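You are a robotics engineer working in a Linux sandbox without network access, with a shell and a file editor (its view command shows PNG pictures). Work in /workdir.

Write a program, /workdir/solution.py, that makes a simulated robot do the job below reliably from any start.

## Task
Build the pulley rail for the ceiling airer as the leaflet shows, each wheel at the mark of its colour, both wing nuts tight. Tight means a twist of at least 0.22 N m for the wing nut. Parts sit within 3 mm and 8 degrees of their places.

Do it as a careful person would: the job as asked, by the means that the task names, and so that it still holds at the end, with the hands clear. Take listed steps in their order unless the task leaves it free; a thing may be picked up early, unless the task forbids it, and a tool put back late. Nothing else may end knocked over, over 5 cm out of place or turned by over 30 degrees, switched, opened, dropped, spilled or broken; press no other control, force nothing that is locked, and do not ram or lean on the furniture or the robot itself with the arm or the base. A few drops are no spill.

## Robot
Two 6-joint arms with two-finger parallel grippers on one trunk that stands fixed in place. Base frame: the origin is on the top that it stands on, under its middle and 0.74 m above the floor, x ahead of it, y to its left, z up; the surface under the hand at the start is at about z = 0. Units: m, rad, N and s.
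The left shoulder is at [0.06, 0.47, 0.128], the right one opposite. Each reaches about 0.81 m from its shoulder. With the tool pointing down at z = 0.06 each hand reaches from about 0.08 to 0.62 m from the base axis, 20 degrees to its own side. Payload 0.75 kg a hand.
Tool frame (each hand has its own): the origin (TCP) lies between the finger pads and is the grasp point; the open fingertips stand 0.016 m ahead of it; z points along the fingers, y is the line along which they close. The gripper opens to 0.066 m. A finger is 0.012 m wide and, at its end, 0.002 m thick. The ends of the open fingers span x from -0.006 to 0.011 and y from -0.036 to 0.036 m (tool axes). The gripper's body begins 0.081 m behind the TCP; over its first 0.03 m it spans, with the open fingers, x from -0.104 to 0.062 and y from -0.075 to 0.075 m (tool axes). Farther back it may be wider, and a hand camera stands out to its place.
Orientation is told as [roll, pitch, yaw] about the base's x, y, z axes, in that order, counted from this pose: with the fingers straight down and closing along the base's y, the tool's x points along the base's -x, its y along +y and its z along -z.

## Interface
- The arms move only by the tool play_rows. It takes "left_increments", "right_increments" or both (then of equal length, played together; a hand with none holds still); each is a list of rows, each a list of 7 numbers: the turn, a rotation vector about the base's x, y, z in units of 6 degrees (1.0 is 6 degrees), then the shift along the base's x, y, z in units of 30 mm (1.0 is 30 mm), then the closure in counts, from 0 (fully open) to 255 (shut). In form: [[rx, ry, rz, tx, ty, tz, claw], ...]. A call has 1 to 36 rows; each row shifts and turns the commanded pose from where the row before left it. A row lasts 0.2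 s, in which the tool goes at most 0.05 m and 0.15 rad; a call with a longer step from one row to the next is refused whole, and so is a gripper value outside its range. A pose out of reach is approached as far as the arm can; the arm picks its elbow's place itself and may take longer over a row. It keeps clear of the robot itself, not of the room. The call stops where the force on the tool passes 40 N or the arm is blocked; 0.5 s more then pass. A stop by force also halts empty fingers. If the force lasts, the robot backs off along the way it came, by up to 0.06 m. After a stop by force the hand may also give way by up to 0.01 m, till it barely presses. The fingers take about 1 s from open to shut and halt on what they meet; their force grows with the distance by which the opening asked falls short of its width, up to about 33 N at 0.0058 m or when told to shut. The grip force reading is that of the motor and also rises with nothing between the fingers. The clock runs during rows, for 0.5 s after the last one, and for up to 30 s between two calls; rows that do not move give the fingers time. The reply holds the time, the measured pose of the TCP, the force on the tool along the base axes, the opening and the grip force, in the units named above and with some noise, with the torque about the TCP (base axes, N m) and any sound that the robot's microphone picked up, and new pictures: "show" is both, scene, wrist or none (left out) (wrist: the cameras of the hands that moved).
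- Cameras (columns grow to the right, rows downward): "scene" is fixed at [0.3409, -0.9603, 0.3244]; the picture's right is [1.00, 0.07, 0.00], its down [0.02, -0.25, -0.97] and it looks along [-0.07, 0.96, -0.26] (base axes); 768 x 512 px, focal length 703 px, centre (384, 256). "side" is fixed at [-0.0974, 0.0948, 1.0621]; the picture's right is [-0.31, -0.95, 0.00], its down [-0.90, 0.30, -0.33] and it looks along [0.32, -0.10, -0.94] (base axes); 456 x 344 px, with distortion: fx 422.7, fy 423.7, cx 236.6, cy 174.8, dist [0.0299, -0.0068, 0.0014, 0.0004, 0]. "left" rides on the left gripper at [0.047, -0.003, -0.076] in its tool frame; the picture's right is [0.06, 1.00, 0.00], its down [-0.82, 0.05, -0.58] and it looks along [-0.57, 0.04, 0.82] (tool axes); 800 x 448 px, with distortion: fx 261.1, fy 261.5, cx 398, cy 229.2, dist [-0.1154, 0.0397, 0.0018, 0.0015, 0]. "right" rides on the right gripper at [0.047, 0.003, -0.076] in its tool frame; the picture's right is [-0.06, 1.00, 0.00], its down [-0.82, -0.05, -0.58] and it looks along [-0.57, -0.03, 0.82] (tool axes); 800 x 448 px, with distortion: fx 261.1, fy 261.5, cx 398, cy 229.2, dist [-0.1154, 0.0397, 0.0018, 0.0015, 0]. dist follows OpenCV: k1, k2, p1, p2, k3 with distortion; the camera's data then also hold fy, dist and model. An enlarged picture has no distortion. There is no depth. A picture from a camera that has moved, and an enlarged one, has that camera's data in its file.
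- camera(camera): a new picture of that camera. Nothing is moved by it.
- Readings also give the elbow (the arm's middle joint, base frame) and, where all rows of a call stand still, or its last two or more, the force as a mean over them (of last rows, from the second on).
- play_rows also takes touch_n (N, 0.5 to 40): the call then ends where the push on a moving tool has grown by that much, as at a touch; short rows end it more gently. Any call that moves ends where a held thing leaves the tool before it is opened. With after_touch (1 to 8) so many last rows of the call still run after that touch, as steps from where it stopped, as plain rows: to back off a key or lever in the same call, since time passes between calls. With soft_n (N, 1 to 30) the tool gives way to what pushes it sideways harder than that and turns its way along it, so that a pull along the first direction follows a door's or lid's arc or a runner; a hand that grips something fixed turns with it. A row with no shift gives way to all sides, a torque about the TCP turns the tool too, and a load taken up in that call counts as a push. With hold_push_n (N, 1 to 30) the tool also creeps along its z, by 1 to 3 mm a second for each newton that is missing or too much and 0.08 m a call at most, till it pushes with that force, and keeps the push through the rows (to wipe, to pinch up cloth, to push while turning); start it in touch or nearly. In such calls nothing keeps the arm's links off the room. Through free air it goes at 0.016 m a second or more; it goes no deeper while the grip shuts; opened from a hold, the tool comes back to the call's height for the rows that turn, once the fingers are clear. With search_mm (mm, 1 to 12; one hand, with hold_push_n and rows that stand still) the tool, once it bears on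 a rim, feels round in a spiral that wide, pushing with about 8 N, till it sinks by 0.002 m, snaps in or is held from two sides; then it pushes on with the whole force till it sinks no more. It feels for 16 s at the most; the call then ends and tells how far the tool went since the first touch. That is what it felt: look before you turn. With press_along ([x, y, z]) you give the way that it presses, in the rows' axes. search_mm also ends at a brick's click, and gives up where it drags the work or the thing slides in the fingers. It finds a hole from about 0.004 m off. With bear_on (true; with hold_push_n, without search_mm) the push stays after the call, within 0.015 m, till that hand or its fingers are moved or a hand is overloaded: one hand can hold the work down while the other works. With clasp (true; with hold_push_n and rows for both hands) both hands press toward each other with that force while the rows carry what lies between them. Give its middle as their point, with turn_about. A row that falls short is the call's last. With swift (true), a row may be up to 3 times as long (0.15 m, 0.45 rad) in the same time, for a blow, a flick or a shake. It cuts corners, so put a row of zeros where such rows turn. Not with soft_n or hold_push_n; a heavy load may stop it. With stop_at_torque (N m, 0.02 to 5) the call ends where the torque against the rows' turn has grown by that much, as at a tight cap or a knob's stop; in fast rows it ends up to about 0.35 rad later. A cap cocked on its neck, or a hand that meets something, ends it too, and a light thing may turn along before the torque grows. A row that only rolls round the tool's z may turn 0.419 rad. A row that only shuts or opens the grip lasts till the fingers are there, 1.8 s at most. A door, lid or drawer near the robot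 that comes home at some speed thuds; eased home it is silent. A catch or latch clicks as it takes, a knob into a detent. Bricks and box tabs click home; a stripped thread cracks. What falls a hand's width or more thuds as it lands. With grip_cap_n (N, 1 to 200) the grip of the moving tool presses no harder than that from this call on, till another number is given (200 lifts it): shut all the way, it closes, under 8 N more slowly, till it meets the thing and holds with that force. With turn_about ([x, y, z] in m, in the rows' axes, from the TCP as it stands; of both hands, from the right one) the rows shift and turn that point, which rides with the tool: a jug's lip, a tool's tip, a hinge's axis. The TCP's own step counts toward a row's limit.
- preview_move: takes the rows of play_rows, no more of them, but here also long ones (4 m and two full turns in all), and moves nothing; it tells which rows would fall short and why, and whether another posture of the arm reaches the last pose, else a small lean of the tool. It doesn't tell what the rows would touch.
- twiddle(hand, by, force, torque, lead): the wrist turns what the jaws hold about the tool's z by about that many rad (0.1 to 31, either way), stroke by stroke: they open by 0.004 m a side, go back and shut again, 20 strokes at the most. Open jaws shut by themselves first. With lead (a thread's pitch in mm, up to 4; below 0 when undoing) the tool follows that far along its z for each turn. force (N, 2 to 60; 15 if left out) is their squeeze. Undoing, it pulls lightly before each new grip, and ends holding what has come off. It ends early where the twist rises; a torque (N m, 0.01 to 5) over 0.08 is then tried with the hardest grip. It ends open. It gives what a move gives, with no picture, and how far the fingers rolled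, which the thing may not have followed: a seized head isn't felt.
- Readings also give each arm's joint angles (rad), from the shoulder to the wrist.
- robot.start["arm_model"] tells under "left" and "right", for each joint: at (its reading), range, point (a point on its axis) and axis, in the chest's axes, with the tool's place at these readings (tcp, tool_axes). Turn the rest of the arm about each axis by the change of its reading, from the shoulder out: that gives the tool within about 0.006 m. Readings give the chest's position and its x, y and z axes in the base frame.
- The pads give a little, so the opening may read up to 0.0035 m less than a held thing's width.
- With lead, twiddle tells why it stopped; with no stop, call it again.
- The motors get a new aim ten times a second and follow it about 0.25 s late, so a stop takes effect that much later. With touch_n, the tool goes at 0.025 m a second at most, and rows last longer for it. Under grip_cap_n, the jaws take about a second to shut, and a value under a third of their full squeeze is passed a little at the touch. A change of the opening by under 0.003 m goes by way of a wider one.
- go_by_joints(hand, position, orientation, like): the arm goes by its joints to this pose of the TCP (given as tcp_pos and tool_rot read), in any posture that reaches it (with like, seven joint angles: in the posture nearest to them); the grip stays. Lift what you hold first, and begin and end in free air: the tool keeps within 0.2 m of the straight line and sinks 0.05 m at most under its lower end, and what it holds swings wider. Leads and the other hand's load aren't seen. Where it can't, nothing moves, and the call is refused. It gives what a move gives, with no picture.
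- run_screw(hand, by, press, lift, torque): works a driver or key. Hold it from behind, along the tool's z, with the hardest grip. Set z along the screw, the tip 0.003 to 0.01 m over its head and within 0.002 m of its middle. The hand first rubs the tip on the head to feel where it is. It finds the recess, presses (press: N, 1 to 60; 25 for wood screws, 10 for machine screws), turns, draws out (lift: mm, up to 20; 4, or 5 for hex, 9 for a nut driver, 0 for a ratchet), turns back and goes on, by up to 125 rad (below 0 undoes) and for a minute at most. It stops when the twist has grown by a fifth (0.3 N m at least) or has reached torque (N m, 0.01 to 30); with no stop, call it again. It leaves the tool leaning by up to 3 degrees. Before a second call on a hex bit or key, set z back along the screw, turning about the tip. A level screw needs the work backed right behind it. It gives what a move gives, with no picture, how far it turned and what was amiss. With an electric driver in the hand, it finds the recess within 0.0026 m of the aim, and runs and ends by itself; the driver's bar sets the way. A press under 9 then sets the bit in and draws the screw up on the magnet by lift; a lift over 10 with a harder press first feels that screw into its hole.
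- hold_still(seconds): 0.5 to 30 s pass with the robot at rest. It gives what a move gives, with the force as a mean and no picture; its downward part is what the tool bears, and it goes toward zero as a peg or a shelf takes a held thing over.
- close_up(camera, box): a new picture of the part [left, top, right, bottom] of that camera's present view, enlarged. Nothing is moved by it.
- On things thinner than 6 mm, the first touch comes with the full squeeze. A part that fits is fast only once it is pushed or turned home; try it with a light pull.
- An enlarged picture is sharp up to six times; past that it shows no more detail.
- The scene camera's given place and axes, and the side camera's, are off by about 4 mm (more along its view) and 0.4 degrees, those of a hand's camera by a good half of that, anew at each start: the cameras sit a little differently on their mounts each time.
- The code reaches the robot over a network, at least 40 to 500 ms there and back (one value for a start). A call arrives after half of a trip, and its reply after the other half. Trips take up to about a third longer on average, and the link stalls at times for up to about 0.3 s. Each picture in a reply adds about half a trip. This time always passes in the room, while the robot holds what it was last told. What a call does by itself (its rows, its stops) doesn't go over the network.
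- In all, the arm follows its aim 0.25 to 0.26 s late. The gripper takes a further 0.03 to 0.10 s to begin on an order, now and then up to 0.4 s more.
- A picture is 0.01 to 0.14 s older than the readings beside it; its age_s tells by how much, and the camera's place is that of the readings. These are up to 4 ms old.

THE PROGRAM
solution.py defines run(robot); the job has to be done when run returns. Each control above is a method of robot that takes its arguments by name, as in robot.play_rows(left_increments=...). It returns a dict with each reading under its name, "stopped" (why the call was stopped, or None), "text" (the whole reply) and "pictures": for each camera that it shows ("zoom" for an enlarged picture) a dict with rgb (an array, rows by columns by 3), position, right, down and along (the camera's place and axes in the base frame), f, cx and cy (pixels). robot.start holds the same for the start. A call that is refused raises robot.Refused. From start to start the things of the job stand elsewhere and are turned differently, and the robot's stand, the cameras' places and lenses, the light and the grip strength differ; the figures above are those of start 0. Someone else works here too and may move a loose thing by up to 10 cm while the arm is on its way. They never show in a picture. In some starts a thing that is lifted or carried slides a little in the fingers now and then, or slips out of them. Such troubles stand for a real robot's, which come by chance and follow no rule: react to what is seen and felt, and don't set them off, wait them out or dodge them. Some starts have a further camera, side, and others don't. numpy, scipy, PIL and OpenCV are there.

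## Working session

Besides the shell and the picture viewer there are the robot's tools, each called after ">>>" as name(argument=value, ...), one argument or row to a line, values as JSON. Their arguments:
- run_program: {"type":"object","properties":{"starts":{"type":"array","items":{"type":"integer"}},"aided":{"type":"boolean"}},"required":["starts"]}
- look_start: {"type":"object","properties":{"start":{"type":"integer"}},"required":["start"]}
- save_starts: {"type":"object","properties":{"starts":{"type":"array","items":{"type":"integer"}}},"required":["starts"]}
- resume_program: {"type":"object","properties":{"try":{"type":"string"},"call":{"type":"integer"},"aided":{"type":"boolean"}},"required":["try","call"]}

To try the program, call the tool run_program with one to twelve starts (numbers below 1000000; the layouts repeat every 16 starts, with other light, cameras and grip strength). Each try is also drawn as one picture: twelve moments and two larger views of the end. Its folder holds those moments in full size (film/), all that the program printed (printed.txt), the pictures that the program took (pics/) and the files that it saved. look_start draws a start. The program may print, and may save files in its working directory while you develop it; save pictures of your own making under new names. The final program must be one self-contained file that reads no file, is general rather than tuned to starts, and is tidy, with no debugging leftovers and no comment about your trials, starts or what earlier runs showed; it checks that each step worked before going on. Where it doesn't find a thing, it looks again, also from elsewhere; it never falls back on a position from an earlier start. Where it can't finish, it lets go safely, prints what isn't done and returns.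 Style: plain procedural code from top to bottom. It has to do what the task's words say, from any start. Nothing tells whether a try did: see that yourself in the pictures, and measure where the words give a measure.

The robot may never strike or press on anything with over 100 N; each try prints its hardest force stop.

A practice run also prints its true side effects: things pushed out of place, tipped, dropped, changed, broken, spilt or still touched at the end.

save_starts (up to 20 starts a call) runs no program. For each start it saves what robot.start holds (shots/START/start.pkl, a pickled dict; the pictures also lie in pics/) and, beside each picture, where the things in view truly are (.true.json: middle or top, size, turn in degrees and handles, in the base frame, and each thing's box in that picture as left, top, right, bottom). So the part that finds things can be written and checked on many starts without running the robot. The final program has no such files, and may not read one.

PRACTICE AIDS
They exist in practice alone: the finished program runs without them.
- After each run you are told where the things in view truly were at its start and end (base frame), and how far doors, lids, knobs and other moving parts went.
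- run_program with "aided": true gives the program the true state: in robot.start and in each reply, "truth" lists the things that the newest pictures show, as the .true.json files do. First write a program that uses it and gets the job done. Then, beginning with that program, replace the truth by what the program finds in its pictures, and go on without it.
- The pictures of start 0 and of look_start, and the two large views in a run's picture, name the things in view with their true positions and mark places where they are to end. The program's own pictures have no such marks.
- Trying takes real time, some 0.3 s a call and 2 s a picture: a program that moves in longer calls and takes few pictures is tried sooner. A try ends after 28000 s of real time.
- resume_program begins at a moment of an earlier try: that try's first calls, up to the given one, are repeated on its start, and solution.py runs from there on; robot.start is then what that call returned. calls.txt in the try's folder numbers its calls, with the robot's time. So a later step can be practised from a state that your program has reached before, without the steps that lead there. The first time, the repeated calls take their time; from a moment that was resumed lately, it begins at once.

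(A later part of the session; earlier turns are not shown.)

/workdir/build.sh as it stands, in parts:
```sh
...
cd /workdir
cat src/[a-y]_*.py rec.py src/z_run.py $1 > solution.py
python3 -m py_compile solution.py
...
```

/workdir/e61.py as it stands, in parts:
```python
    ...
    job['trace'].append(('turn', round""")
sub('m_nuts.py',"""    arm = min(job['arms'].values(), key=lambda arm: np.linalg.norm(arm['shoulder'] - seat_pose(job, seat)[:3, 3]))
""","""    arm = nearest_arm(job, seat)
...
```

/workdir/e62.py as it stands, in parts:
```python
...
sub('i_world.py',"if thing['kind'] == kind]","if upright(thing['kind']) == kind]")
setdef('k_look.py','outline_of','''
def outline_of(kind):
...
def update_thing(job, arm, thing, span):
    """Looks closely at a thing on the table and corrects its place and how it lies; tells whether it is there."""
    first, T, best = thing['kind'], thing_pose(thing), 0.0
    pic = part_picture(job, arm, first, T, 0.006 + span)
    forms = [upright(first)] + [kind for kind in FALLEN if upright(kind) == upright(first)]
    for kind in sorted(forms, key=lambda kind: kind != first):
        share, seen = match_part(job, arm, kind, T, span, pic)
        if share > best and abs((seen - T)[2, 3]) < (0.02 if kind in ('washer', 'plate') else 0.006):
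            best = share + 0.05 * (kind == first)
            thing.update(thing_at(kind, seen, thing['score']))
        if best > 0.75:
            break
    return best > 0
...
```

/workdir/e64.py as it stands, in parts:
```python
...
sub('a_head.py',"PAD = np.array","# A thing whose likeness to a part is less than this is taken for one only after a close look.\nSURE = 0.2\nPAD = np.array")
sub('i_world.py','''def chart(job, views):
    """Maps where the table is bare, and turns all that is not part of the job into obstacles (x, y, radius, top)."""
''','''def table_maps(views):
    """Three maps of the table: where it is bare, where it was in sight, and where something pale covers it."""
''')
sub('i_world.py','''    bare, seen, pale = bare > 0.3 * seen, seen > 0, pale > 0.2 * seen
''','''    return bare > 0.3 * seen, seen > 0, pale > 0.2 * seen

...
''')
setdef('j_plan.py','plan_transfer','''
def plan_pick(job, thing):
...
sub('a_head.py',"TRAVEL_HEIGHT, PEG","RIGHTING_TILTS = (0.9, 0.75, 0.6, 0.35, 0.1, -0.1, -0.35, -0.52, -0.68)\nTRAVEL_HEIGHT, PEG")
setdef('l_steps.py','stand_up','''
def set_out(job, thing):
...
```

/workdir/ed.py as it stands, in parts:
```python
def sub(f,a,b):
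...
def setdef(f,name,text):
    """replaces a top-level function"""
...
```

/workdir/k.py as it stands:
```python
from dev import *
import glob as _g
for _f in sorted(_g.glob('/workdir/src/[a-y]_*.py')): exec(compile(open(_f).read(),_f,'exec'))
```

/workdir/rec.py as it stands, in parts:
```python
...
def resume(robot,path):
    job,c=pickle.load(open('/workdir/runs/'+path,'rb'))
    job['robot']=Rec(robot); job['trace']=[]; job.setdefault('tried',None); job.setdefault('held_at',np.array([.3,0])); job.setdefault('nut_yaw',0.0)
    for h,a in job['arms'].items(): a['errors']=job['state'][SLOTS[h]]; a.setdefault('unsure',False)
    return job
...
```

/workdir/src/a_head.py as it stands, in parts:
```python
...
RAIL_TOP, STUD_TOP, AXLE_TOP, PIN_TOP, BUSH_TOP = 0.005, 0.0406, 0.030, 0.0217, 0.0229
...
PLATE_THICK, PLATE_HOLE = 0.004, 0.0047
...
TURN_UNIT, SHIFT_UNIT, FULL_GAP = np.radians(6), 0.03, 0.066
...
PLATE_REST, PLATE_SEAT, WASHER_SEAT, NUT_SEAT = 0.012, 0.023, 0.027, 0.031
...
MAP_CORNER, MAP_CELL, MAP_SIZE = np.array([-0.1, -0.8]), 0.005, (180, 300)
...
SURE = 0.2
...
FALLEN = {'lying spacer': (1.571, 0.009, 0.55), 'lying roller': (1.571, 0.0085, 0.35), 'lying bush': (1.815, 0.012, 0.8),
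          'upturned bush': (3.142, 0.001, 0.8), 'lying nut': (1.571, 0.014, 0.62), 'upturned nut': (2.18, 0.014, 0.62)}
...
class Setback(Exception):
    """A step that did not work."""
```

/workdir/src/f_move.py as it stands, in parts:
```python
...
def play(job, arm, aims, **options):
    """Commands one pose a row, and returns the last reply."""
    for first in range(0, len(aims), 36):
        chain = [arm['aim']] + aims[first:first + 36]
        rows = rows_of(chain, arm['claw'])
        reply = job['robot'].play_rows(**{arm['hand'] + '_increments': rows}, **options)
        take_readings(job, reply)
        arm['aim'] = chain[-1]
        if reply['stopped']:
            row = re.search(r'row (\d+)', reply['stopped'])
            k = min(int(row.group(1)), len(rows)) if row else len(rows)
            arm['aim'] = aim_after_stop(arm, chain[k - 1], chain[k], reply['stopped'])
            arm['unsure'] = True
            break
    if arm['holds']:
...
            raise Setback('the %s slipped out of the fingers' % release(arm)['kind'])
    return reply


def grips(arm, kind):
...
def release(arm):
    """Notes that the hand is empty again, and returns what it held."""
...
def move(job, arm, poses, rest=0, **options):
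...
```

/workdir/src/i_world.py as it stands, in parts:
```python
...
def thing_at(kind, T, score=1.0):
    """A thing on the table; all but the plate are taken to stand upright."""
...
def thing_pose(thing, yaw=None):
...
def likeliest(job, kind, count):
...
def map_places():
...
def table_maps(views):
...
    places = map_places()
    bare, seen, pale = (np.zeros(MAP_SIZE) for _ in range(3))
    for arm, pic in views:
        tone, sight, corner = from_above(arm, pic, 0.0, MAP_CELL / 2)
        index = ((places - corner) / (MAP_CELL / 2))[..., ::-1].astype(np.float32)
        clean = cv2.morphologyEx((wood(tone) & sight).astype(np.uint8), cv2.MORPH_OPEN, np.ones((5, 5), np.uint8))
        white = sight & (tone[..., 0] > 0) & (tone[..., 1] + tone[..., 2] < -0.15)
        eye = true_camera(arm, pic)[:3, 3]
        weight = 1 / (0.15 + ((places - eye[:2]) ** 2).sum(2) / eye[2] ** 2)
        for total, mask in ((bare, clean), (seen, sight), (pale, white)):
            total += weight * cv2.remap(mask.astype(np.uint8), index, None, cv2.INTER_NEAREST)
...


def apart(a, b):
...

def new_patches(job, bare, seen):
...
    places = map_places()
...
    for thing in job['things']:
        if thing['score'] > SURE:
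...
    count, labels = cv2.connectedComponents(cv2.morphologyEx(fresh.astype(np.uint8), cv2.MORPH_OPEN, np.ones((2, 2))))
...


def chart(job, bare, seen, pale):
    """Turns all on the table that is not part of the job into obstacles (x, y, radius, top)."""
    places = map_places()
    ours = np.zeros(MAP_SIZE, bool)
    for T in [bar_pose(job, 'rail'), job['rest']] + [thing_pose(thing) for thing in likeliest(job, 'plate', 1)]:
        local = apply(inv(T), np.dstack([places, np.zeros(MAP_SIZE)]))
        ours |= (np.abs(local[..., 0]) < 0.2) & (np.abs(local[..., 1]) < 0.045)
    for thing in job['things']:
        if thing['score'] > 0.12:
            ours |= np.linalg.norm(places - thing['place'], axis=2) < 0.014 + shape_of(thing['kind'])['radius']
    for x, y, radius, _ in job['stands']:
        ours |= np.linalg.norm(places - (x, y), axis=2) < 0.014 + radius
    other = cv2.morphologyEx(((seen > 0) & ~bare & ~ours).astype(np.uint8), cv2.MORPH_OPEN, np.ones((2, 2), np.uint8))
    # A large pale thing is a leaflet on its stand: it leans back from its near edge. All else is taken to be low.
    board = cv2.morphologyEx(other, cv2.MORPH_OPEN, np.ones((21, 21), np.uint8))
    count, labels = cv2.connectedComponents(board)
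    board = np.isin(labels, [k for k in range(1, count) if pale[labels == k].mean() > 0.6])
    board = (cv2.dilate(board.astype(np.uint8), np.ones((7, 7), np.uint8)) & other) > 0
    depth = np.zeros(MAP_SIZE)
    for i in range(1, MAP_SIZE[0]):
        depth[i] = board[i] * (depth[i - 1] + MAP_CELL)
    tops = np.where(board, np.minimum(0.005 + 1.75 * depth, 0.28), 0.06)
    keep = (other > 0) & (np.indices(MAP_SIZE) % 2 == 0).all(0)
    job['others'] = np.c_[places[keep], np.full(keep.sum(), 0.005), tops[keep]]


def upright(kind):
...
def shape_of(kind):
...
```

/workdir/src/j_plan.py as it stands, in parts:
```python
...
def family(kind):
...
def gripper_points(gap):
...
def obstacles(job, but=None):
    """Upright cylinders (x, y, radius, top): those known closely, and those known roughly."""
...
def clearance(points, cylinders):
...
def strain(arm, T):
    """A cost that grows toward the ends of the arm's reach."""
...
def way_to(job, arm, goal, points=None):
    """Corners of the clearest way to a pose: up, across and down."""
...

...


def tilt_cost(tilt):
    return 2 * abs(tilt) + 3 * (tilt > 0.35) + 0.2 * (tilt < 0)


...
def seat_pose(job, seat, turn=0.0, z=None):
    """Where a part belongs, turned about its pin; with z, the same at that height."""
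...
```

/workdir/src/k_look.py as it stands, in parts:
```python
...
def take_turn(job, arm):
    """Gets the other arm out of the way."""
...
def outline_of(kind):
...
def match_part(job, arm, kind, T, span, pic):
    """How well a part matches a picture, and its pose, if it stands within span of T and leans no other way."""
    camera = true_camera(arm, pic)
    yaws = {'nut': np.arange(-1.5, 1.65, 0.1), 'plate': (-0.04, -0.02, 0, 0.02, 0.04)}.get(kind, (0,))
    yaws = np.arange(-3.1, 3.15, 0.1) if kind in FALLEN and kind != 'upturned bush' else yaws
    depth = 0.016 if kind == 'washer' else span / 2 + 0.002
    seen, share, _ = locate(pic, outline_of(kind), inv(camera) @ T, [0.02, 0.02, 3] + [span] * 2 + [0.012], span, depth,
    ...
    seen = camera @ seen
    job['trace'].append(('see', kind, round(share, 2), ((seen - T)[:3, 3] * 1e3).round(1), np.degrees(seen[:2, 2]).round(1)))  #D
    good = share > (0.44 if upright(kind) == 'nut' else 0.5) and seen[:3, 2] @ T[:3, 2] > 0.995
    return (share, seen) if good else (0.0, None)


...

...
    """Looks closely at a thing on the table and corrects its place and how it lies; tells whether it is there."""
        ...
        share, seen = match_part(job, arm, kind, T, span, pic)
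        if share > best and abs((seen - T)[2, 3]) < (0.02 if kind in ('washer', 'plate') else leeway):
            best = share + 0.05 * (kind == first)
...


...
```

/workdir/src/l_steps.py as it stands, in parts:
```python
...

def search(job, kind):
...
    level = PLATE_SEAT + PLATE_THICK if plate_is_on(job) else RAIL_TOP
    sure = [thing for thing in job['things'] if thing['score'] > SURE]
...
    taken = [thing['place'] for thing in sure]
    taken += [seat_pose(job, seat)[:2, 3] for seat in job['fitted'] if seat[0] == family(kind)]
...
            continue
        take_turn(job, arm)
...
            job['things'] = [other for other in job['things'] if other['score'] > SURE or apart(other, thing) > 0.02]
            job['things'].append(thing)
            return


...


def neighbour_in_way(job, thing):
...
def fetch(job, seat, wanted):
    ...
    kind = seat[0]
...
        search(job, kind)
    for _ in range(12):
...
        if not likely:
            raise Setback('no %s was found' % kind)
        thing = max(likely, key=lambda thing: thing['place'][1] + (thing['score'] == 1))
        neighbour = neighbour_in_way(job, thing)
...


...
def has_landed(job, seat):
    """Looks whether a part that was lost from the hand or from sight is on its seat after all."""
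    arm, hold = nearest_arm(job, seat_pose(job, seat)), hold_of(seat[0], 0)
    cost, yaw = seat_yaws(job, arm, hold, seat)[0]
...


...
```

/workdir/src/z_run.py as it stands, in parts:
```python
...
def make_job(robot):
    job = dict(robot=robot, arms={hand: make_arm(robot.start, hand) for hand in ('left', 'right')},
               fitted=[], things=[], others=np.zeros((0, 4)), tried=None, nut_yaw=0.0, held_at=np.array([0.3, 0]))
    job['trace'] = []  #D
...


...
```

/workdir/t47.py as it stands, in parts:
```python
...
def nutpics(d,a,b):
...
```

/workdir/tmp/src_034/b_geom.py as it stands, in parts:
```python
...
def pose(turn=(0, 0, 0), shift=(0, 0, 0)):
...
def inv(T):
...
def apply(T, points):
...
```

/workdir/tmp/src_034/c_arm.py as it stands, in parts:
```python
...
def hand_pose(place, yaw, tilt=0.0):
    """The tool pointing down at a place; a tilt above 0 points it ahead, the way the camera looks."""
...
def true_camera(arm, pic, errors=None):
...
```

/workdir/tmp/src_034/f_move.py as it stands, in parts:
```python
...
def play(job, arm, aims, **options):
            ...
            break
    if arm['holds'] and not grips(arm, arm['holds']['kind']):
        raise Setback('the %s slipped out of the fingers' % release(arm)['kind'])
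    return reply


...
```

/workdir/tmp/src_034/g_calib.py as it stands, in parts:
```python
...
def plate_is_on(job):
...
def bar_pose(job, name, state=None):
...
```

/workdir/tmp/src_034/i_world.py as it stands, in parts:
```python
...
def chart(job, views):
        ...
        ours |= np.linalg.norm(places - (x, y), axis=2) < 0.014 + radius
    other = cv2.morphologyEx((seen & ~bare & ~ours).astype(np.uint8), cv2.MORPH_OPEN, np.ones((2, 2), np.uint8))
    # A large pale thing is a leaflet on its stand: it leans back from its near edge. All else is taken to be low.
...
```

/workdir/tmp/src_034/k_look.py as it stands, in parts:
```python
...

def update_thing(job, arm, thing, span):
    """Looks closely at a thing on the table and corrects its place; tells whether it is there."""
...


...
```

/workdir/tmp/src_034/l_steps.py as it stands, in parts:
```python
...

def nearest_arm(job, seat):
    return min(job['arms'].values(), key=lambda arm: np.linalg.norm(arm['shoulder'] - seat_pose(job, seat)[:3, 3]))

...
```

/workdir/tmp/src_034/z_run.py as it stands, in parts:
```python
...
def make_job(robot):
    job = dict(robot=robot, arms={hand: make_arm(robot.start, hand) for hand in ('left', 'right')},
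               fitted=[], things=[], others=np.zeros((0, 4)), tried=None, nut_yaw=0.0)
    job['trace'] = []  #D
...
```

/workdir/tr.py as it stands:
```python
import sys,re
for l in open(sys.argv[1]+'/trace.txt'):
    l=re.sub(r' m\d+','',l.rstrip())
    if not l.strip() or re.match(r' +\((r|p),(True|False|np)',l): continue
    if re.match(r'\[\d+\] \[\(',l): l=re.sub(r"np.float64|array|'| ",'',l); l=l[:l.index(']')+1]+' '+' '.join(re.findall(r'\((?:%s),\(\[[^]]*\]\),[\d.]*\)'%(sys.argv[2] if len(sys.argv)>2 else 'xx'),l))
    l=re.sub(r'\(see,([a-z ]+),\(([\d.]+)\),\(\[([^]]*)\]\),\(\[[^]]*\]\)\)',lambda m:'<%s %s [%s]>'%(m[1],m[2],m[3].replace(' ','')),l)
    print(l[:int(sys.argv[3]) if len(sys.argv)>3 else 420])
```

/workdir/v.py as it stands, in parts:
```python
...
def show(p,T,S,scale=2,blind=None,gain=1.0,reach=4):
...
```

```bash
cd /workdir; d=$(ls -d runs/036*); python3 tr.py $d xx 260
```

```text
[20] patches []
[20] 
[20] step 0
[22] spacer [ 0.137 -0.091] left 0.17 285 0.34
    <spacer 0.88 [-0.5,0.1,-0.3]> 0.6/8/0.2 0.9/3/0.3 (at,([-0.8,-0.4, 1.6])) (gap,0.0189)
[31] tossed spacer [ 0.205 -0.005  0.   ]
[32] Setback: the spacer slipped out of the fingers
[51] patches [[0.396, 0.587], [0.348, 0.501], [0.39, -0.726], [0.238, 0.505], [0.221, -0.131], [0.332, 0.478], [0.638, 0.693], [0.408, 0.465], [0.735, -0.208], [0.752, 0.24], [0.212, 0.482], [0.372, 0.518], [0.772, 0.172]]
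[51] 
[52] spacer [ 0.114 -0.183] right 0.33 75 0.66
    <spacer 0.92 [-1.,0.3,2.]> 0.3/8/0.3 1.3/3/0.1 1.4/3/0.1 1.5/0/0.5 | 1.9/7/0.1 1.3/3/0.5 0.3/2/0.1 (at,([-0.1,-0.5, 0.2])) (gap,0.019) (turn,157) (rail,((0.88),)) (held,(0.86),([ 0.5, 0.2, 0. ,-0.4, 0. ,-0.2])) 1.2/6/0.5 0.8/3/0.5 (z,([ 0.8, 0.2,34.6])) (z
[76] step 1
[78] spacer [0.396 0.587] left 0 90 1.74
    <spacer 0.05 [-9.7,-20.,-3.3]> <lying spacer 0.11 [-8.3,-20.8,0.8]>
[81] spacer [0.348 0.501] left 0 315 3.92
    <spacer 0.19 [-25.5,-3.4,-5.5]> <lying spacer 0.42 [-27.8,-1.1,9.2]>
[85] spacer [ 0.39  -0.726] right 0 255 4.04
    <spacer 0.15 [7.4,-16.4,7.2]> <lying spacer 0.28 [5.8,-15.,12.9]>
[89] spacer [0.238 0.505] left 0 0 3.84
[90] Setback: the left arm was stopped on its way
[110] patches [[0.207, 0.505], [0.434, -0.755], [0.385, 0.494], [0.557, -0.766], [0.478, -0.798], [0.38, 0.584], [0.637, 0.653], [0.329, 0.473], [0.218, 0.41], [0.348, 0.501], [0.272, 0.472], [0.332, 0.412], [0.752, 0.48], [0.388, 0.418], [0.638, 0.693], [0.22
[110] 
[112] spacer [0.207 0.505] left 0 0 3.82
    <spacer 0.22 [7.2,-17.1,-2.7]> <lying spacer 0.35 [1.,-4.6,2.9]>
[116] spacer [ 0.434 -0.755] right 0 315 3.69
    <spacer 0.11 [10.1,-15.2,-0.6]> <lying spacer 0.21 [10.,-10.5,15.8]>
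[120] spacer [0.385 0.494] left 0 315 3.67
    <spacer 0.22 [-9.3,7.,1.9]> <lying spacer 0.43 [-10.9,9.1,3.3]>
[124] spacer [ 0.557 -0.766] right 0.17 330 4.34
    <spacer 0.1 [1.2,-26.4,7.9]> <lying spacer 0.15 [-1.4,-24.9,13.5]>
[127] spacer [ 0.478 -0.798] right 0 315 3.84
    <spacer 0.04 [4.4,-8.8,3.1]> <lying spacer 0.04 [1.8,-10.2,9.9]>
[131] spacer [0.38  0.584] left -0.33 105 2.41
    <spacer 0.08 [-3.3,-21.4,1.3]> <lying spacer 0.17 [-2.6,-22.7,5.3]>
[134] spacer [0.637 0.653] left 0.33 30 4.88
[135] Setback: the left arm was stopped on its way
[157] patches [[0.623, 0.646], [0.202, 0.51], [0.481, -0.296], [0.263, 0.514], [0.331, 0.474], [0.388, 0.472], [0.373, 0.595], [0.068, 0.63], [0.217, 0.465], [0.332, 0.41], [0.388, 0.42], [0.05, 0.682], [0.068, -0.638], [0.638, 0.693], [0.788, -0.19], [0.208, 
[157] 
[159] spacer [0.623 0.646] left 0.33 0 4.75
[160] Setback: the left arm was stopped on its way
[180] patches [[0.065, 0.647], [0.623, 0.646], [0.373, 0.407], [0.072, -0.632], [0.248, 0.524], [0.387, 0.462], [0.482, -0.297], [0.233, 0.462], [0.234, 0.398], [0.638, 0.693], [0.223, -0.13], [0.293, 0.458], [0.318, 0.397], [0.332, 0.397], [0.438, -0.283], [0
[180] 
[182] spacer [0.065 0.647] left 0 90 3.84
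    <spacer 0.03 [13.6,18.9,8.2]> <lying spacer 0.05 [-2.4,2.6,-6.8]>
[185] spacer [0.623 0.646] left 0.33 0 4.75
[186] Setback: the left arm was stopped on its way
[206] patches [[0.479, -0.316], [0.075, -0.634], [0.067, 0.644], [0.623, 0.646], [0.363, 0.412], [0.312, 0.402], [0.383, 0.496], [0.235, 0.462], [0.235, 0.4], [0.237, 0.523], [0.291, 0.456], [-0.073, 0.298], [0.221, -0.131], [0.638, 0.693], [0.352, 0.473], [0.
[206] 
[207] spacer [ 0.479 -0.316] right 0.17 90 1.35
    <spacer 0.19 [-21.,10.8,21.4]> <lying spacer 0.45 [-3.5,12.5,22.9]>
[210] spacer [ 0.075 -0.634] right 0 270 3.73
    <spacer 0.04 [-17.5,-15.8,11.1]> <lying spacer 0.06 [-1.5,-18.,15.]>
[215] spacer [0.067 0.644] left 0 135 3.99
    <spacer 0.03 [7.9,18.7,5.9]> <lying spacer 0.03 [-12.3,-4.9,1.9]>
[218] spacer [0.623 0.646] left 0.33 0 4.75
[219] Setback: the left arm was stopped on its way
[219] FAILED ('spacer', 0.145, 0.0, 0.005)
[219] step 2
[221] roller [ 0.23  -0.144] right 0 60 0.03
    <roller 0.88 [3.4,-6.8,1.7]> <roller 0.85 [-0.2,-0.1,-0.1]> 1.1/7/0.1 2.4/2/0.5 0.7/1/0.1 (at,([ 0.4, 0.9,12.7]))
[229] Setback: something is in the way of the fingers at the roller
[253] patches [[0.783, 0.162], [0.391, 0.415], [0.609, 0.639], [0.732, 0.17], [0.219, 0.411], [0.332, 0.415], [0.227, -0.13], [0.641, 0.659], [0.752, 0.505], [0.252, 0.524], [0.735, -0.2], [0.638, 0.693], [0.485, -0.29], [0.752, 0.53], [0.278, 0.422], [0.748, 
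[253] 
[254] roller [ 0.234 -0.151] right 0.33 120 1.07
    <roller 0.81 [0.8,-0.6,0.5]> 2.0/5/0.3 0.6/4/0.4 (at,([1.8,1.9,1.6])) (gap,0.0123)
[263] tossed roller [ 0.205 -0.005  0.   ]
[264] Setback: the roller slipped out of the fingers
[284] patches [[0.623, 0.646], [0.209, 0.527], [0.391, 0.482], [0.387, 0.407], [0.776, -0.193], [0.219, 0.473], [0.338, 0.551], [0.07, -0.63], [0.486, -0.294], [0.783, 0.157], [0.377, 0.595], [0.732, 0.167], [0.265, 0.515], [0.332, 0.41], [0.152, -0.732], [0.2
[284] 
[285] roller [ 0.156 -0.156] right 0 75 0.03
    <roller 0.9 [-0.7,1.1,2.4]> 0.9/7/0.2 0.3/4/0.1 (at,([ 0.2, 0.1,-0.4])) (gap,0.0124) (turn,172) (rail,((0.92),)) (held,(0.86),([ 0.6,-0.2, 0. ,-0.2, 0. ,-0.6])) 1.1/4/0.5 0.8/2/0.5 0.7/2/0.7 (z,([ 0.7, 1.1,16.8])) (z,([-0.2,-0.8,11.9])) (z,([-0.2,-0.6, 0.3
[304] step 3
[305] roller [ 0.223 -0.412] right 0 15 0.02
    <roller 0.89 [-0.2,0.2,1.7]> 0.6/8/0.3 0.3/3/0.3 (at,([ 0.3, 0.1,-0.1])) (gap,0.0123)
[314] tossed roller [ 0.205 -0.005  0.   ]
[315] Setback: the roller slipped out of the fingers
[335] patches [[0.623, 0.646], [0.783, 0.162], [0.391, 0.417], [0.732, 0.17], [0.219, 0.411], [0.242, 0.527], [0.332, 0.415], [0.274, 0.415], [0.735, -0.2], [0.638, 0.693], [0.752, 0.497], [0.768, -0.193], [0.213, 0.055], [0.748, -0.252]]
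[335] 
[336] roller [ 0.225 -0.005] right 0 75 0.02
    <roller 0.89 [-0.8,-1.3,1.4]> 0.8/6/0.4 0.3/4/0.4 (at,([ 1.6,-0.5, 0.2])) (gap,0.0125) (turn,172) (rail,((0.88),)) (held,(0.82),([ 0.5,-0.2,-0. ,-0.1,-0.1,-0.4])) 0.6/6/0.3 0.7/3/0.6 (z,([ 0.3,-0.9,11.6])) (z,([-0.1,-0.8,-0. ])) (rail,((0.84),)) <roller 0.
[353] step 4
[355] roller [0.623 0.646] left 0.17 45 4.71
[356] Setback: the left arm was stopped on its way
[376] patches [[0.622, 0.643], [0.781, 0.163], [0.391, 0.416], [0.731, 0.171], [0.218, 0.412], [0.333, 0.417], [0.753, 0.497], [0.735, -0.203], [0.274, 0.415], [0.629, 0.164], [0.638, 0.693], [0.178, -0.715], [0.213, 0.055], [0.752, -0.465], [0.752, 0.53], [0.
[376] 
[378] roller [0.622 0.643] left 0.17 30 4.74
[379] Setback: the left arm was stopped on its way
[399] patches [[0.212, 0.509], [0.623, 0.647], [0.343, 0.555], [0.388, 0.41], [0.39, 0.474], [0.07, -0.628], [0.782, 0.158], [0.156, -0.731], [0.274, 0.468], [0.332, 0.412], [0.377, 0.595], [0.485, -0.288], [0.732, 0.167], [0.258, 0.521], [0.629, 0.164], [0.63
[399] 
    no no
[403] roller [0.212 0.509] left 0 0 3.97
    <roller 0.23 [-6.3,20.4,7.]> <lying roller 0.23 [-0.5,10.5,-1.5]>
[406] roller [0.623 0.647] left 0.17 15 4.79
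[407] Setback: the left arm was stopped on its way
[427] patches [[0.623, 0.647], [0.062, 0.65], [0.317, 0.521], [0.301, 0.469], [0.482, -0.3], [0.073, -0.625], [0.354, 0.443], [0.421, 0.422], [0.382, 0.408], [0.629, 0.164], [0.638, 0.693], [0.057, -0.675], [0.752, 0.53], [-0.053, 0.028], [0.152, -0.732], [0.2
[427] 
[429] roller [0.623 0.647] left 0.17 15 4.79
[430] Setback: the left arm was stopped on its way
[450] patches [[0.479, -0.315], [0.064, 0.649], [0.072, -0.636], [0.361, 0.431], [0.623, 0.647], [0.425, 0.42], [0.323, 0.519], [0.305, 0.462], [0.629, 0.164], [0.638, 0.693], [-0.073, 0.292], [0.212, 0.057], [0.708, 0.177]]
[450] 
[451] roller [ 0.479 -0.315] right 0 105 1.25
    <roller 0.19 [-17.9,11.7,16.2]> <lying roller 0.34 [3.7,-15.,-8.2]>
[455] roller [0.064 0.649] left 0 165 4.02
    <roller 0.04 [-10.1,2.9,2.6]> <lying roller 0.03 [-4.9,10.3,13.7]>
[459] roller [ 0.072 -0.636] right 0 270 3.87
    <roller 0.04 [-17.4,-18.3,10.3]> <lying roller 0.04 [10.9,-15.1,15.7]>
[463] roller [0.361 0.431] left 0 270 3.61
    <roller 0.16 [17.3,-22.2,-7.7]> <lying roller 0.34 [18.4,-12.1,25.5]>
[466] roller [0.623 0.647] left 0.17 15 4.79
[467] Setback: the left arm was stopped on its way
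[467] FAILED ('roller', 0.064, 0.022, 0.005)
[467] step 5
[468] bush [0.323 0.344] left 0 330 0.02
    <bush 0.9 [1.8,0.7,-0.8]> 0.6/6/0.3 0.5/4/0.4 (at,([-0.6, 0.4, 0.1])) (gap,0.0129)
[478] tossed bush [ 0.205 -0.005  0.   ]
[479] Setback: the bush slipped out of the fingers
[500] patches [[0.621, 0.645], [0.536, 0.413], [0.752, 0.495], [0.78, 0.164], [0.779, -0.194], [0.372, 0.458], [0.726, 0.172], [0.237, 0.073], [0.428, 0.405], [0.732, -0.199], [0.178, -0.712], [0.629, 0.164], [0.638, 0.693], [0.213, 0.055], [0.752, -0.53], [0.
[500] 
[502] bush [0.041 0.256] left 0 270 0.0
    <bush 0.92 [-2.8,-0.3,-0.7]> 1.6/7/0.3 0.8/4/0.3 (at,([-0.3,-0.3, 0.7])) (gap,0.013) (turn,22) (rail,((0.88),)) (held,(0.93),([-0.1, 0.3, 0. ,-1.5, 0. , 0.2])) 1.3/8/0.2 0.8/4/0.3 (z,([-0.6, 0.3,19.8])) (z,([ 0.2,-0.2, 0.7])) (rail,((0.87),)) <bush 0.87 [-
[519] step 6
[520] bush [0.511 0.24 ] left 0.17 270 0.45
    <bush 0.93 [2.8,-0.5,-0.6]> 0.4/7/0.1 0.2/3/0.3 (at,([0.8,0.7,0.9])) (gap,0.0129)
[529] tossed bush [ 0.205 -0.005  0.   ]
[530] Setback: the bush slipped out of the fingers
[549] patches [[0.621, 0.645], [0.534, 0.417], [0.781, 0.165], [0.728, 0.173], [0.779, -0.194], [0.37, 0.458], [0.753, 0.495], [0.237, 0.073], [0.433, 0.405], [0.178, -0.712], [0.629, 0.164], [0.638, 0.693], [0.213, 0.055], [0.735, -0.198], [0.752, -0.45], [0.
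[549] 
[551] bush [0.438 0.148] left 0.17 315 0.34
    <bush 0.89 [1.8,-0.5,-0.5]> 0.2/8/0.2 0.9/3/0.3 (at,([0.8,0.8,0.8])) (gap,0.0128) (turn,7) (rail,((0.86),)) (held,(0.82),([-0.6,-0.2, 0. ,-0.3,-0. , 0.2])) 0.5/8/0.5 0.8/3/0.6 1.2/1/0.6 1.1/-0/0.6 | 1.3/9/0.2 0.9/2/0.1 (z,([ 0.5, 0.1,23.2])) (z,([-0.4, 1.8
[574] step 7
[576] bush [ 0.213 -0.019] right 0 75 0.0
    <bush 0.9 [-0.9,-0.7,1.1]> 1.3/8/3.4 | 0.2/7/0.3 2.8/0/1.0 0.8/-0/0.2 (at,([1.4,2.5,4. ])) (at,([ 0.1,-1.2,-1.4])) (gap,0.0128)
[589] tossed bush [ 0.205 -0.005  0.   ]
[590] Setback: the bush slipped out of the fingers
[610] patches [[0.059, -0.647], [0.534, 0.416], [0.62, 0.642], [0.781, 0.165], [0.728, 0.173], [0.372, 0.46], [0.753, 0.51], [0.774, -0.192], [0.733, -0.203], [0.237, 0.073], [0.432, 0.405], [0.439, -0.282], [0.629, 0.164], [0.638, 0.693], [0.178, -0.71], [0.2
[610] 
[611] bush [ 0.178 -0.08 ] right 0 75 0.0
    <bush 0.91 [-1.8,-0.8,1.]> 0.2/8/0.8 2.2/1/0.3 0.6/0/0.4 (at,([1.4,2.1,2.9])) (at,([ 0.4,-0.4,-0.2])) (gap,0.0129) (turn,142) (rail,((0.91),)) (held,(0.96),([ 0.5,-0.1, 0. , 0. ,-0. , 0.1])) 1.4/7/0.5 0.2/4/0.5 (z,([ 0.3,-0.2,20.7])) (z,([ 0.1, 0.4,-0.2]))
[630] step 8
[631] bush [ 0.059 -0.647] right 0 300 3.89
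    <bush 0.14 [-2.5,-22.8,0.]> <lying bush 0.17 [-5.4,-16.9,7.1]> <upturned bush 0.06 [5.3,-13.9,9.2]>
[635] bush [0.534 0.416] left 0 270 3.84
    <bush 0.21 [-20.3,-13.,21.7]> <lying bush 0.18 [17.1,18.5,3.7]> <upturned bush 0.29 [-19.4,-3.8,12.2]>
[638] bush [0.62  0.642] left 0.17 0 4.54
[640] Setback: the left arm was stopped on its way
[660] patches [[0.622, 0.644], [-0.018, -0.056], [0.78, 0.164], [0.778, -0.194], [0.726, 0.173], [0.373, 0.459], [0.753, 0.507], [0.237, 0.073], [0.733, -0.2], [0.43, 0.404], [0.635, -0.181], [0.629, 0.164], [0.638, 0.693], [0.178, -0.71], [0.213, 0.055]]
[660] 
[662] bush [0.622 0.644] left 0.17 0 4.55
[663] Setback: the left arm was stopped on its way
[683] patches [[0.626, 0.653], [-0.028, -0.058], [0.375, 0.457], [0.724, 0.171], [0.781, 0.159], [0.635, -0.183], [0.237, 0.073], [0.057, 0.662], [0.068, 0.628], [0.629, 0.164], [0.638, 0.693], [0.752, 0.473], [0.788, -0.188], [0.046, 0.69], [0.213, 0.055], [0
[683] 
[685] bush [0.626 0.653] left 0.33 15 4.75
[686] Setback: the left arm was stopped on its way
[706] patches [[0.626, 0.653], [0.064, 0.648], [0.324, 0.473], [0.156, -0.733], [0.065, -0.62], [0.635, -0.183], [0.237, 0.073], [0.486, -0.294], [0.047, -0.678], [0.3, 0.502], [0.629, 0.164], [0.638, 0.693], [0.752, 0.522], [0.213, 0.055], [0.71, 0.177], [0.7
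[706] 
[708] bush [0.626 0.653] left 0.33 15 4.75
[709] Setback: the left arm was stopped on its way
[729] patches [[0.067, 0.646], [0.626, 0.653], [0.482, -0.313], [0.389, 0.448], [0.067, -0.619], [0.326, 0.469], [0.294, 0.48], [0.635, -0.183], [0.237, 0.073], [0.049, -0.672], [0.154, -0.734], [0.309, 0.525], [-0.074, 0.298], [0.368, 0.427], [0.629, 0.164], 
[729] 
[731] bush [0.067 0.646] left 0 75 3.94
    <bush 0.02 [-16.7,16.2,1.3]> <lying bush 0.03 [20.9,2.5,14.9]> <upturned bush 0.04 [-17.6,0.1,-3.3]>
[734] bush [0.626 0.653] left 0.33 15 4.75
[735] Setback: the left arm was stopped on its way
[735] FAILED ('bush', 0.096, 0.0, 0.005)
[735] end
```

```bash
cd /workdir && cat > e65.py <<'E'
from ed import *
sub('i_world.py','''"""Three maps of the table: where it is bare, where it was in sight, and where something pale covers it."""''','''"""Three maps of the table: where it is bare, how well it was in sight, and where something pale covers it."""''')
sub('i_world.py',"return bare > 0.3 * seen, seen > 0, pale > 0.2 * seen","return bare > 0.3 * seen, seen, pale > 0.2 * seen")
sub('i_world.py',"(seen & ~bare & ~ours)","((seen > 0) & ~bare & ~ours)")
setdef('i_world.py','new_patches','''
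def new_patches(job, bare, seen):
    """Places beside the rail that are covered now and were bare before, by their distance from the last thing held."""
    places = map_places()
    local = apply(inv(bar_pose(job, 'rail')), np.dstack([places, np.zeros(MAP_SIZE)]))
    fresh = (seen > 4) & ~bare & job['bare'] & ((np.abs(local[..., :2] - (0, 0.002)) > (0.182, 0.032)).any(2))
    for thing in job['things']:
        if thing['score'] > SURE:
            fresh &= np.linalg.norm(places - thing['place'], axis=2) > shape_of(thing['kind'])['radius'] + 0.004
    count, labels = cv2.connectedComponents(cv2.morphologyEx(fresh.astype(np.uint8), cv2.MORPH_OPEN, np.ones((2, 2))))
    patches = [places[labels == k].mean(0) for k in range(1, count) if (labels == k).sum() < 120]
    return sorted(patches, key=lambda place: np.linalg.norm(place - job['held_at']))
''')
sub('f_move.py',"""    if arm['holds'] and not grips(arm, arm['holds']['kind']):
        raise Setback('the %s slipped out of the fingers' % release(arm)['kind'])
""","""    if arm['holds']:
        job['held_at'] = arm['read'][:2, 3]
        if not grips(arm, arm['holds']['kind']):
            raise Setback('the %s slipped out of the fingers' % release(arm)['kind'])
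""")
sub('z_run.py',"tried=None, nut_yaw=0.0)","tried=None, nut_yaw=0.0, held_at=np.array([0.3, 0]))")
sub('k_look.py',"(0.44 if kind == 'nut' or kind in FALLEN else 0.5)","(0.44 if upright(kind) == 'nut' else 0.5)")
sub('k_look.py',"def update_thing(job, arm, thing, span):","def update_thing(job, arm, thing, span, leeway=0.006):")
sub('k_look.py',"(0.02 if kind in ('washer', 'plate') else 0.006)","(0.02 if kind in ('washer', 'plate') else leeway)")
setdef('l_steps.py','search','''
def search(job, kind):
    """Looks for a missing part from well above: at doubtful things, at patches that used to be bare, along the rail."""
    level = PLATE_SEAT + PLATE_THICK if plate_is_on(job) else RAIL_TOP
    sure = [thing for thing in job['things'] if thing['score'] > SURE]
    guesses = [(thing_pose(thing), 0.016) for thing in likeliest(job, kind, 5) if thing['score'] <= SURE]
    guesses += [(pose(shift=(*place, 0)), 0.02) for place in job['patches'][:8]]
    guesses += [(seat_pose(job, (kind, x, 0.002, level)), 0.028) for x in np.linspace(-0.16, 0.16, 8)]
    taken = [thing['place'] for thing in sure]
    taken += [seat_pose(job, seat)[:2, 3] for seat in job['fitted'] if seat[0] == family(kind)]
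    for T, span in guesses:
        arm = nearest_arm(job, T)
        way = T[:2, 3] - arm['shoulder'][:2]
        reach = np.clip(np.linalg.norm(way) - 0.03, 0.24, 0.45)
        above = hand_pose((*(arm['shoulder'][:2] + reach * way / np.linalg.norm(way)), 0.16), np.arctan2(*way[::-1]))
        if strain(arm, above) == np.inf or clearance(apply(above, gripper_points(FULL_GAP)), obstacles(job)[1]) < 0.03:
            continue
        take_turn(job, arm)
        arm['claw'], thing = 0.0, thing_at(kind, T)
        move(job, arm, way_to(job, arm, above), rest=2)
        job['trace'].append(('search', T[:2, 3].round(3)))  #D
        if update_thing(job, arm, thing, span, 0.014) and all(np.linalg.norm(thing['place'] - p) > 0.008 for p in taken):
            thing['z'] = T[2, 3]
            job['things'] = [other for other in job['things'] if other['score'] > SURE or apart(other, thing) > 0.02]
            job['things'].append(thing)
            return


def sure_ones(job, kind, count):
    return [thing for thing in likeliest(job, kind, count) if thing['score'] > SURE]
''')
sub('l_steps.py',"""    for _ in range(12):
        likely = [thing for thing in likeliest(job, kind, wanted) if thing['score'] > SURE] or [search(job, kind)]
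        thing = max(likely, key""","""    if len(sure_ones(job, kind, wanted)) < wanted and kind != 'plate':
        search(job, kind)
    for _ in range(12):
        likely = sure_ones(job, kind, wanted)
        if not likely:
            raise Setback('no %s was found' % kind)
        thing = max(likely, key""")
setdef('l_steps.py','nearest_arm','')
sub('j_plan.py',"def tilt_cost(",'''def nearest_arm(job, T):
    return min(job['arms'].values(), key=lambda arm: np.linalg.norm(arm['shoulder'] - T[:3, 3]))


def tilt_cost(''')
sub('l_steps.py',"nearest_arm(job, seat)","nearest_arm(job, seat_pose(job, seat))")
sub('m_nuts.py',"nearest_arm(job, seat)","nearest_arm(job, seat_pose(job, seat))")
s=open('rec.py').read().replace("job.setdefault('tried',None)","job.setdefault('tried',None); job.setdefault('held_at',np.array([.3,0]))"); open('rec.py','w').write(s)
E
python3 e65.py && (cat x10.py; echo "CK='034_start43/ck00.pkl'; SEED=1; DROPS=[0,2,3,5,6]; FIRST,LAST=0,6") > tmp/x.py; ./build.sh tmp/x.py
```

```text
(no output)
```

>>> resume_program(
  try="034_start43",
  call=37,
)

```text
start 43: the program ran to its end; ended at 1044 s after 395 calls; force stops 0; side effects: none; picture: runs/037_start43/film.png
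truly, at the start (base frame, m): steel pulley rail middle [0.31, -0.067, 0.02], turned -82.0 degrees; white guide roller middle [0.23, -0.144, 0.009], turned 147.0 degrees; white guide roller middle [0.223, -0.412, 0.009], turned 180.0 degrees; white guide roller middle [0.156, -0.155, 0.009], turned 61.0 degrees; brass bush middle [0.325, 0.345, 0.009], turned 131.0 degrees; red pulley wheel middle [0.338, 0.206, 0.007], turned -129.0 degrees; brass bush middle [0.039, 0.256, 0.009], turned 141.0 degrees; yellow pulley wheel middle [0.115, -0.027, 0.007], turned 13.0 degrees; brass bush middle [0.515, 0.239, 0.009], turned -94.0 degrees; green pulley wheel middle [0.255, 0.166, 0.007], turned 84.0 degrees; brass bush middle [0.44, 0.147, 0.009], turned 100.0 degrees; blue pulley wheel middle [0.203, 0.085, 0.007], turned 64.0 degrees; teal cover plate middle [0.438, -0.074, 0.014], turned -86.0 degrees; black spacer middle [0.138, -0.09, 0.009], turned -79.0 degrees; orange fibre washer middle [0.453, -0.291, 0.016], turned -86.0 degrees; black spacer middle [0.114, -0.182, 0.009], turned 134.0 degrees
truly, at the end (base frame, m): steel pulley rail middle [0.303, -0.067, 0.02], turned -83.0 degrees; white guide roller middle [0.316, -0.001, 0.014], turned 113.0 degrees; white guide roller middle [0.331, -0.128, 0.014], turned -106.0 degrees; white guide roller middle [0.323, -0.064, 0.014], turned -10.0 degrees; brass bush middle [0.29, 0.028, 0.014], turned 3.0 degrees; red pulley wheel middle [0.338, 0.206, 0.007], turned -129.0 degrees; brass bush middle [0.224, -0.005, 0.009], turned 86.0 degrees; yellow pulley wheel middle [0.115, -0.027, 0.007], turned 13.0 degrees; brass bush middle [0.297, -0.035, 0.014], turned -80.0 degrees; green pulley wheel middle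 [0.255, 0.166, 0.007], turned 84.0 degrees; brass bush middle [0.44, 0.147, 0.009], turned 100.0 degrees; blue pulley wheel middle [0.202, 0.086, 0.007], turned 64.0 degrees; teal cover plate middle [0.438, -0.074, 0.014], turned -86.0 degrees; black spacer middle [0.284, 0.077, 0.014], turned -79.0 degrees; orange fibre washer middle [0.453, -0.291, 0.016], turned -86.0 degrees; black spacer middle [0.32, -0.211, 0.014], turned 103.0 degrees
Setback: the spacer slipped out of the fingers
Setback: the roller slipped out of the fingers
Setback: the roller slipped out of the fingers
Setback: the lying roller is not where it was
Setback: the bush slipped out of the fingers
Setback: the bush slipped out of the fingers
```

```bash
cd /workdir; d=$(ls -d runs/037*); python3 tr.py $d xx 230 | grep -v '^\[[0-9]*\] *$'
```

```text
[20] patches []
[20] step 0
[22] spacer [ 0.137 -0.091] left 0.17 285 0.34
    <spacer 0.88 [-0.3,-0.1,-0.1]> 1.6/8/0.3 0.2/2/0.0 (at,([ 0. ,-1.1, 2. ])) (gap,0.0188)
[31] tossed spacer [ 0.205 -0.005  0.   ]
[32] Setback: the spacer slipped out of the fingers
[51] patches [[0.233, 0.41], [0.358, 0.504], [0.4, 0.505], [0.397, 0.57]]
[53] spacer [ 0.208 -0.048] left 0 285 0.04
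    <spacer 0.86 [0.1,-0.6,-0.1]> 1.7/8/0.3 0.3/2/0.1 (at,([1.2,0.4,1.2])) (gap,0.0183) (turn,22) (rail,((0.91),)) (held,(0.91),([-0.1, 0. , 0. , 0.4, 0.1,-0.3])) 0.8/6/0.2 0.3/4/0.2 (z,([-0. , 0.3,30.9])) (z,([ 0.2,-0.6,-0.2])) (
[70] step 1
[72] spacer [ 0.114 -0.183] right 0 75 0.0
    <spacer 0.86 [-1.,0.6,1.8]> 0.3/7/0.2 0.4/4/0.2 (at,([-0.4,-0.4,-0. ])) (gap,0.0188) (turn,127) (rail,((0.93),)) (held,(0.86),([ 0.2, 0.1,-0. , 0.1, 0. , 0.2])) 0.5/7/0.3 0.6/1/0.1 (z,([ 0.4, 0.8,32.4])) (z,([-0.8,-0.5,28.3]))
[90] step 2
[91] roller [ 0.23  -0.144] right 0 60 0.04
    <roller 0.84 [-0.4,-0.3,1.8]> 1.8/8/0.3 0.8/3/0.1 (at,([-1. ,-0.3,-0.1])) (gap,0.0125)
[100] tossed roller [ 0.205 -0.005  0.   ]
[101] Setback: the roller slipped out of the fingers
[121] patches [[0.238, 0.082], [0.233, 0.41], [0.238, 0.512], [0.358, 0.506], [0.392, 0.568]]
    (search,([ 0.391,-0.78 ])) <roller 0.14 [-6.7,14.6,1.5]> <lying roller 0.34 [4.8,17.8,-0.3]> (search,([0.238,0.082])) <roller 0.77 [-3.7,-6.1,0.3]> <lying roller 0.45 [-21.5,2.4,-26.4]>
[127] roller [0.234 0.076] left 0 345 0.77
    <roller 0.81 [-0.2,-0.5,1.3]> 1.5/8/0.6 0.5/3/0.4 (at,([-0.2,-0.3, 0.8])) (gap,0.0124) (turn,7) (rail,((0.92),)) (held,(0.86),([ 0. ,-0.1, 0. ,-0.3, 0. ,-0.9])) 1.5/7/0.7 1.3/0/0.2 0.8/-0/0.4 (z,([-0.3,-0.4,17.2])) (z,([-1.4, 
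[146] step 3
[148] roller [ 0.156 -0.156] right 0 75 0.02
    <roller 0.88 [-0.6,0.9,2.5]> 0.6/7/0.4 0.6/4/0.2 (at,([-0. ,-0.4, 0.1])) (gap,0.0122)
[157] tossed roller [ 0.205 -0.005  0.   ]
[158] Setback: the roller slipped out of the fingers
[178] patches [[0.181, 0.064], [0.233, 0.41], [0.308, 0.487], [0.268, 0.508], [0.238, 0.512], [0.36, 0.506], [0.395, 0.502], [0.385, 0.568]]
    (search,([ 0.39 ,-0.779])) <roller 0.14 [-11.1,7.8,-10.5]> <lying roller 0.34 [5.7,16.7,-0.8]> (search,([0.181,0.064])) <roller 0.26 [-7.6,-4.3,9.8]> <lying roller 0.65 [-5.7,-7.1,2.9]>
[184] lying roller [0.175 0.057] left -0.52 263 5.27
    <lying roller 0.6 [-0.6,-2.,7.]> <roller 0.31 [-1.1,-3.5,4.1]>
[186] Setback: the lying roller is not where it was
[207] patches [[0.18, 0.062], [0.438, -0.283], [0.482, -0.283], [0.478, -0.298], [0.233, 0.41], [0.385, 0.397], [0.308, 0.487], [0.261, 0.504], [0.368, 0.502]]
    (search,([ 0.391,-0.779])) <roller 0.14 [-7.7,13.5,2.7]> <lying roller 0.33 [4.7,16.,-3.4]> (search,([0.18 ,0.062])) <roller 0.25 [-6.,-8.7,-4.7]> <lying roller 0.63 [-5.4,-5.3,2.9]>
[213] lying roller [0.175 0.057] left -0.52 -97 5.11
    <lying roller 0.51 [0.1,-1.7,2.7]> <roller 0.31 [-1.7,-3.2,11.4]> 0.4/8/0.2 0.2/3/0.4 (at,([0.2,0.5,0.6])) (gap,0.0124) (held,(0.68),([ 0. , 1.2, 0.1, 0.1,-0. ,-3. ])) 1.2/7/0.6 0.4/3/0.5 (down,(0.2))
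[229] roller [0.16 0.16] left 0.33 285 0.66
    <roller 0.84 [-1.5,-0.3,0.5]> 0.8/8/0.3 1.6/3/0.1 1.3/1/0.4 0.8/1/0.1 (at,([ 1.1,-0.7, 1.2])) (gap,0.0121) (turn,22) (rail,((0.87),)) (held,(0.82),([ 0. ,-0.3, 0. ,-0. , 0. ,-0.4])) 0.2/9/0.3 1.9/-0/0.5 0.7/-1/0.2 (z,([ 0.8,-1
[250] step 4
[252] roller [ 0.223 -0.412] right 0 15 0.02
    <roller 0.88 [-0.1,-0.2,1.6]> 0.7/7/0.2 0.1/4/0.1 (at,([-0.3,-0.8, 0.6])) (gap,0.0123) (turn,172) (rail,((0.94),)) (held,(0.87),([ 0.1, 0.3, 0. ,-0.1, 0. ,-0.5])) 1.1/7/0.2 1.0/3/0.4 1.0/1/0.2 0.5/-0/0.2 (z,([ 0.1, 0.1,16.2]))
[273] step 5
[275] bush [0.323 0.345] left 0 270 0.06
    <bush 0.91 [1.4,0.3,-0.5]> 0.8/8/0.3 0.3/4/0.2 (at,([ 0. , 0.3,-0.2])) (gap,0.0127)
[284] tossed bush [ 0.205 -0.005  0.   ]
[285] Setback: the bush slipped out of the fingers
[304] patches [[0.255, 0.062], [0.438, -0.278], [0.233, 0.41], [0.628, 0.17], [0.215, 0.482], [0.307, 0.485], [0.23, 0.504], [0.351, 0.504], [0.4, 0.505], [0.39, 0.568]]
    (search,([0.255,0.062])) <bush 0.36 [-8.4,-0.2,14.5]> <lying bush 0.7 [-5.2,-7.8,-3.]> <upturned bush 0.27 [-3.,-3.8,-13.7]>
[308] lying bush [0.25  0.055] left -0.52 273 26.71
    <lying bush 0.66 [-0.3,-0.5,0.1]> <bush 0.38 [-0.4,2.7,-7.3]> <upturned bush 0.33 [-1.6,1.8,-8.1]> 1.4/8/0.1 0.3/4/0.2 (at,([0.6,0.3,4.8])) (gap,0.0128) (held,(0.54),([ -0. ,-11.2, 1. , 1. , -0. , -0.6])) 1.1/6/0.6 1.0/3/0.6 (
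[325] bush [ 0.19  -0.005] left 0 285 0.0
    <bush 0.95 [2.4,5.2,-0.2]> <bush 0.95 [-0.1,0.1,-0.1]> 0.6/8/0.4 0.5/3/0.1 (at,([ 0.5,-0.4, 0.1])) (gap,0.0128) (turn,23) (rail,((0.82),)) (held,(0.96),([-0.3,-0.1,-0. , 0.1, 0.1, 0.3])) 0.6/7/0.3 0.4/3/0.3 (z,([ 0.2, 0. ,21.3
[345] step 6
[346] bush [0.041 0.255] left 0.17 270 0.34
    <bush 0.94 [-2.5,0.6,-0.4]> 1.0/8/0.2 0.7/3/0.2 (at,([ 0.7,-0.5, 0.5])) (gap,0.0129)
[355] tossed bush [ 0.205 -0.005  0.   ]
[356] Setback: the bush slipped out of the fingers
[375] patches [[0.438, -0.278], [0.233, 0.41], [0.628, 0.17], [0.308, 0.487], [0.244, 0.513], [0.351, 0.504], [0.397, 0.502], [0.39, 0.568]]
[377] bush [0.511 0.241] left 0.17 270 0.44
    <bush 0.92 [2.8,-0.9,-0.5]> 1.2/6/0.3 0.8/4/0.4 (at,([ 0.6,-0.2, 0.2])) (gap,0.0129) (turn,8) (rail,((0.81),)) (held,(0.82),([-0.3,-0.1,-0. ,-0.3, 0.1, 0.1])) 0.5/8/0.7 0.2/2/0.4 (z,([ 0.2,-0.3,23.2])) (z,([-0.5, 1.6,18.5])) (
[395] end
```

```bash
cd /workdir && cat > t55.py <<'E'
from t47 import *
import k as K
ims=[]
for d,a,b,kind,pl in (('runs/037_start43',184,186,'lying roller',(0.175,0.057)),('runs/037_start43',213,215,'lying roller',(0.175,0.057)),('runs/037_start43',308,310,'lying bush',(0.25,0.055))):
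    for job,p in list(nutpics(d,a,b))[:1]:
        arm=job['arms'][p['hand']]; job['trace']=[]
        sh,T=K.match_part(job,arm,kind,pose(shift=(*pl,0)),0.016,p); print(job['trace'])
        T=inv(true_camera(arm,p))@T
        ims.append(show(p,T,outline_of(kind)(inv(T)[:3,3]),3)[372:972,900:1500])
cv2.imwrite('tmp/a.png',np.hstack(ims))
E
python3 t55.py
```

```text
[('see', 'lying roller', np.float64(0.6), array([-0.7, -1.7,  7. ]), array([0.1, 1. ]))]
[('see', 'lying roller', np.float64(0.53), array([-0.3, -1.6,  2.8]), array([0.1, 1.1]))]
[('see', 'lying bush', np.float64(0.66), array([-0.5, -0.9,  0.2]), array([ 0.1, -1.8]))]
```

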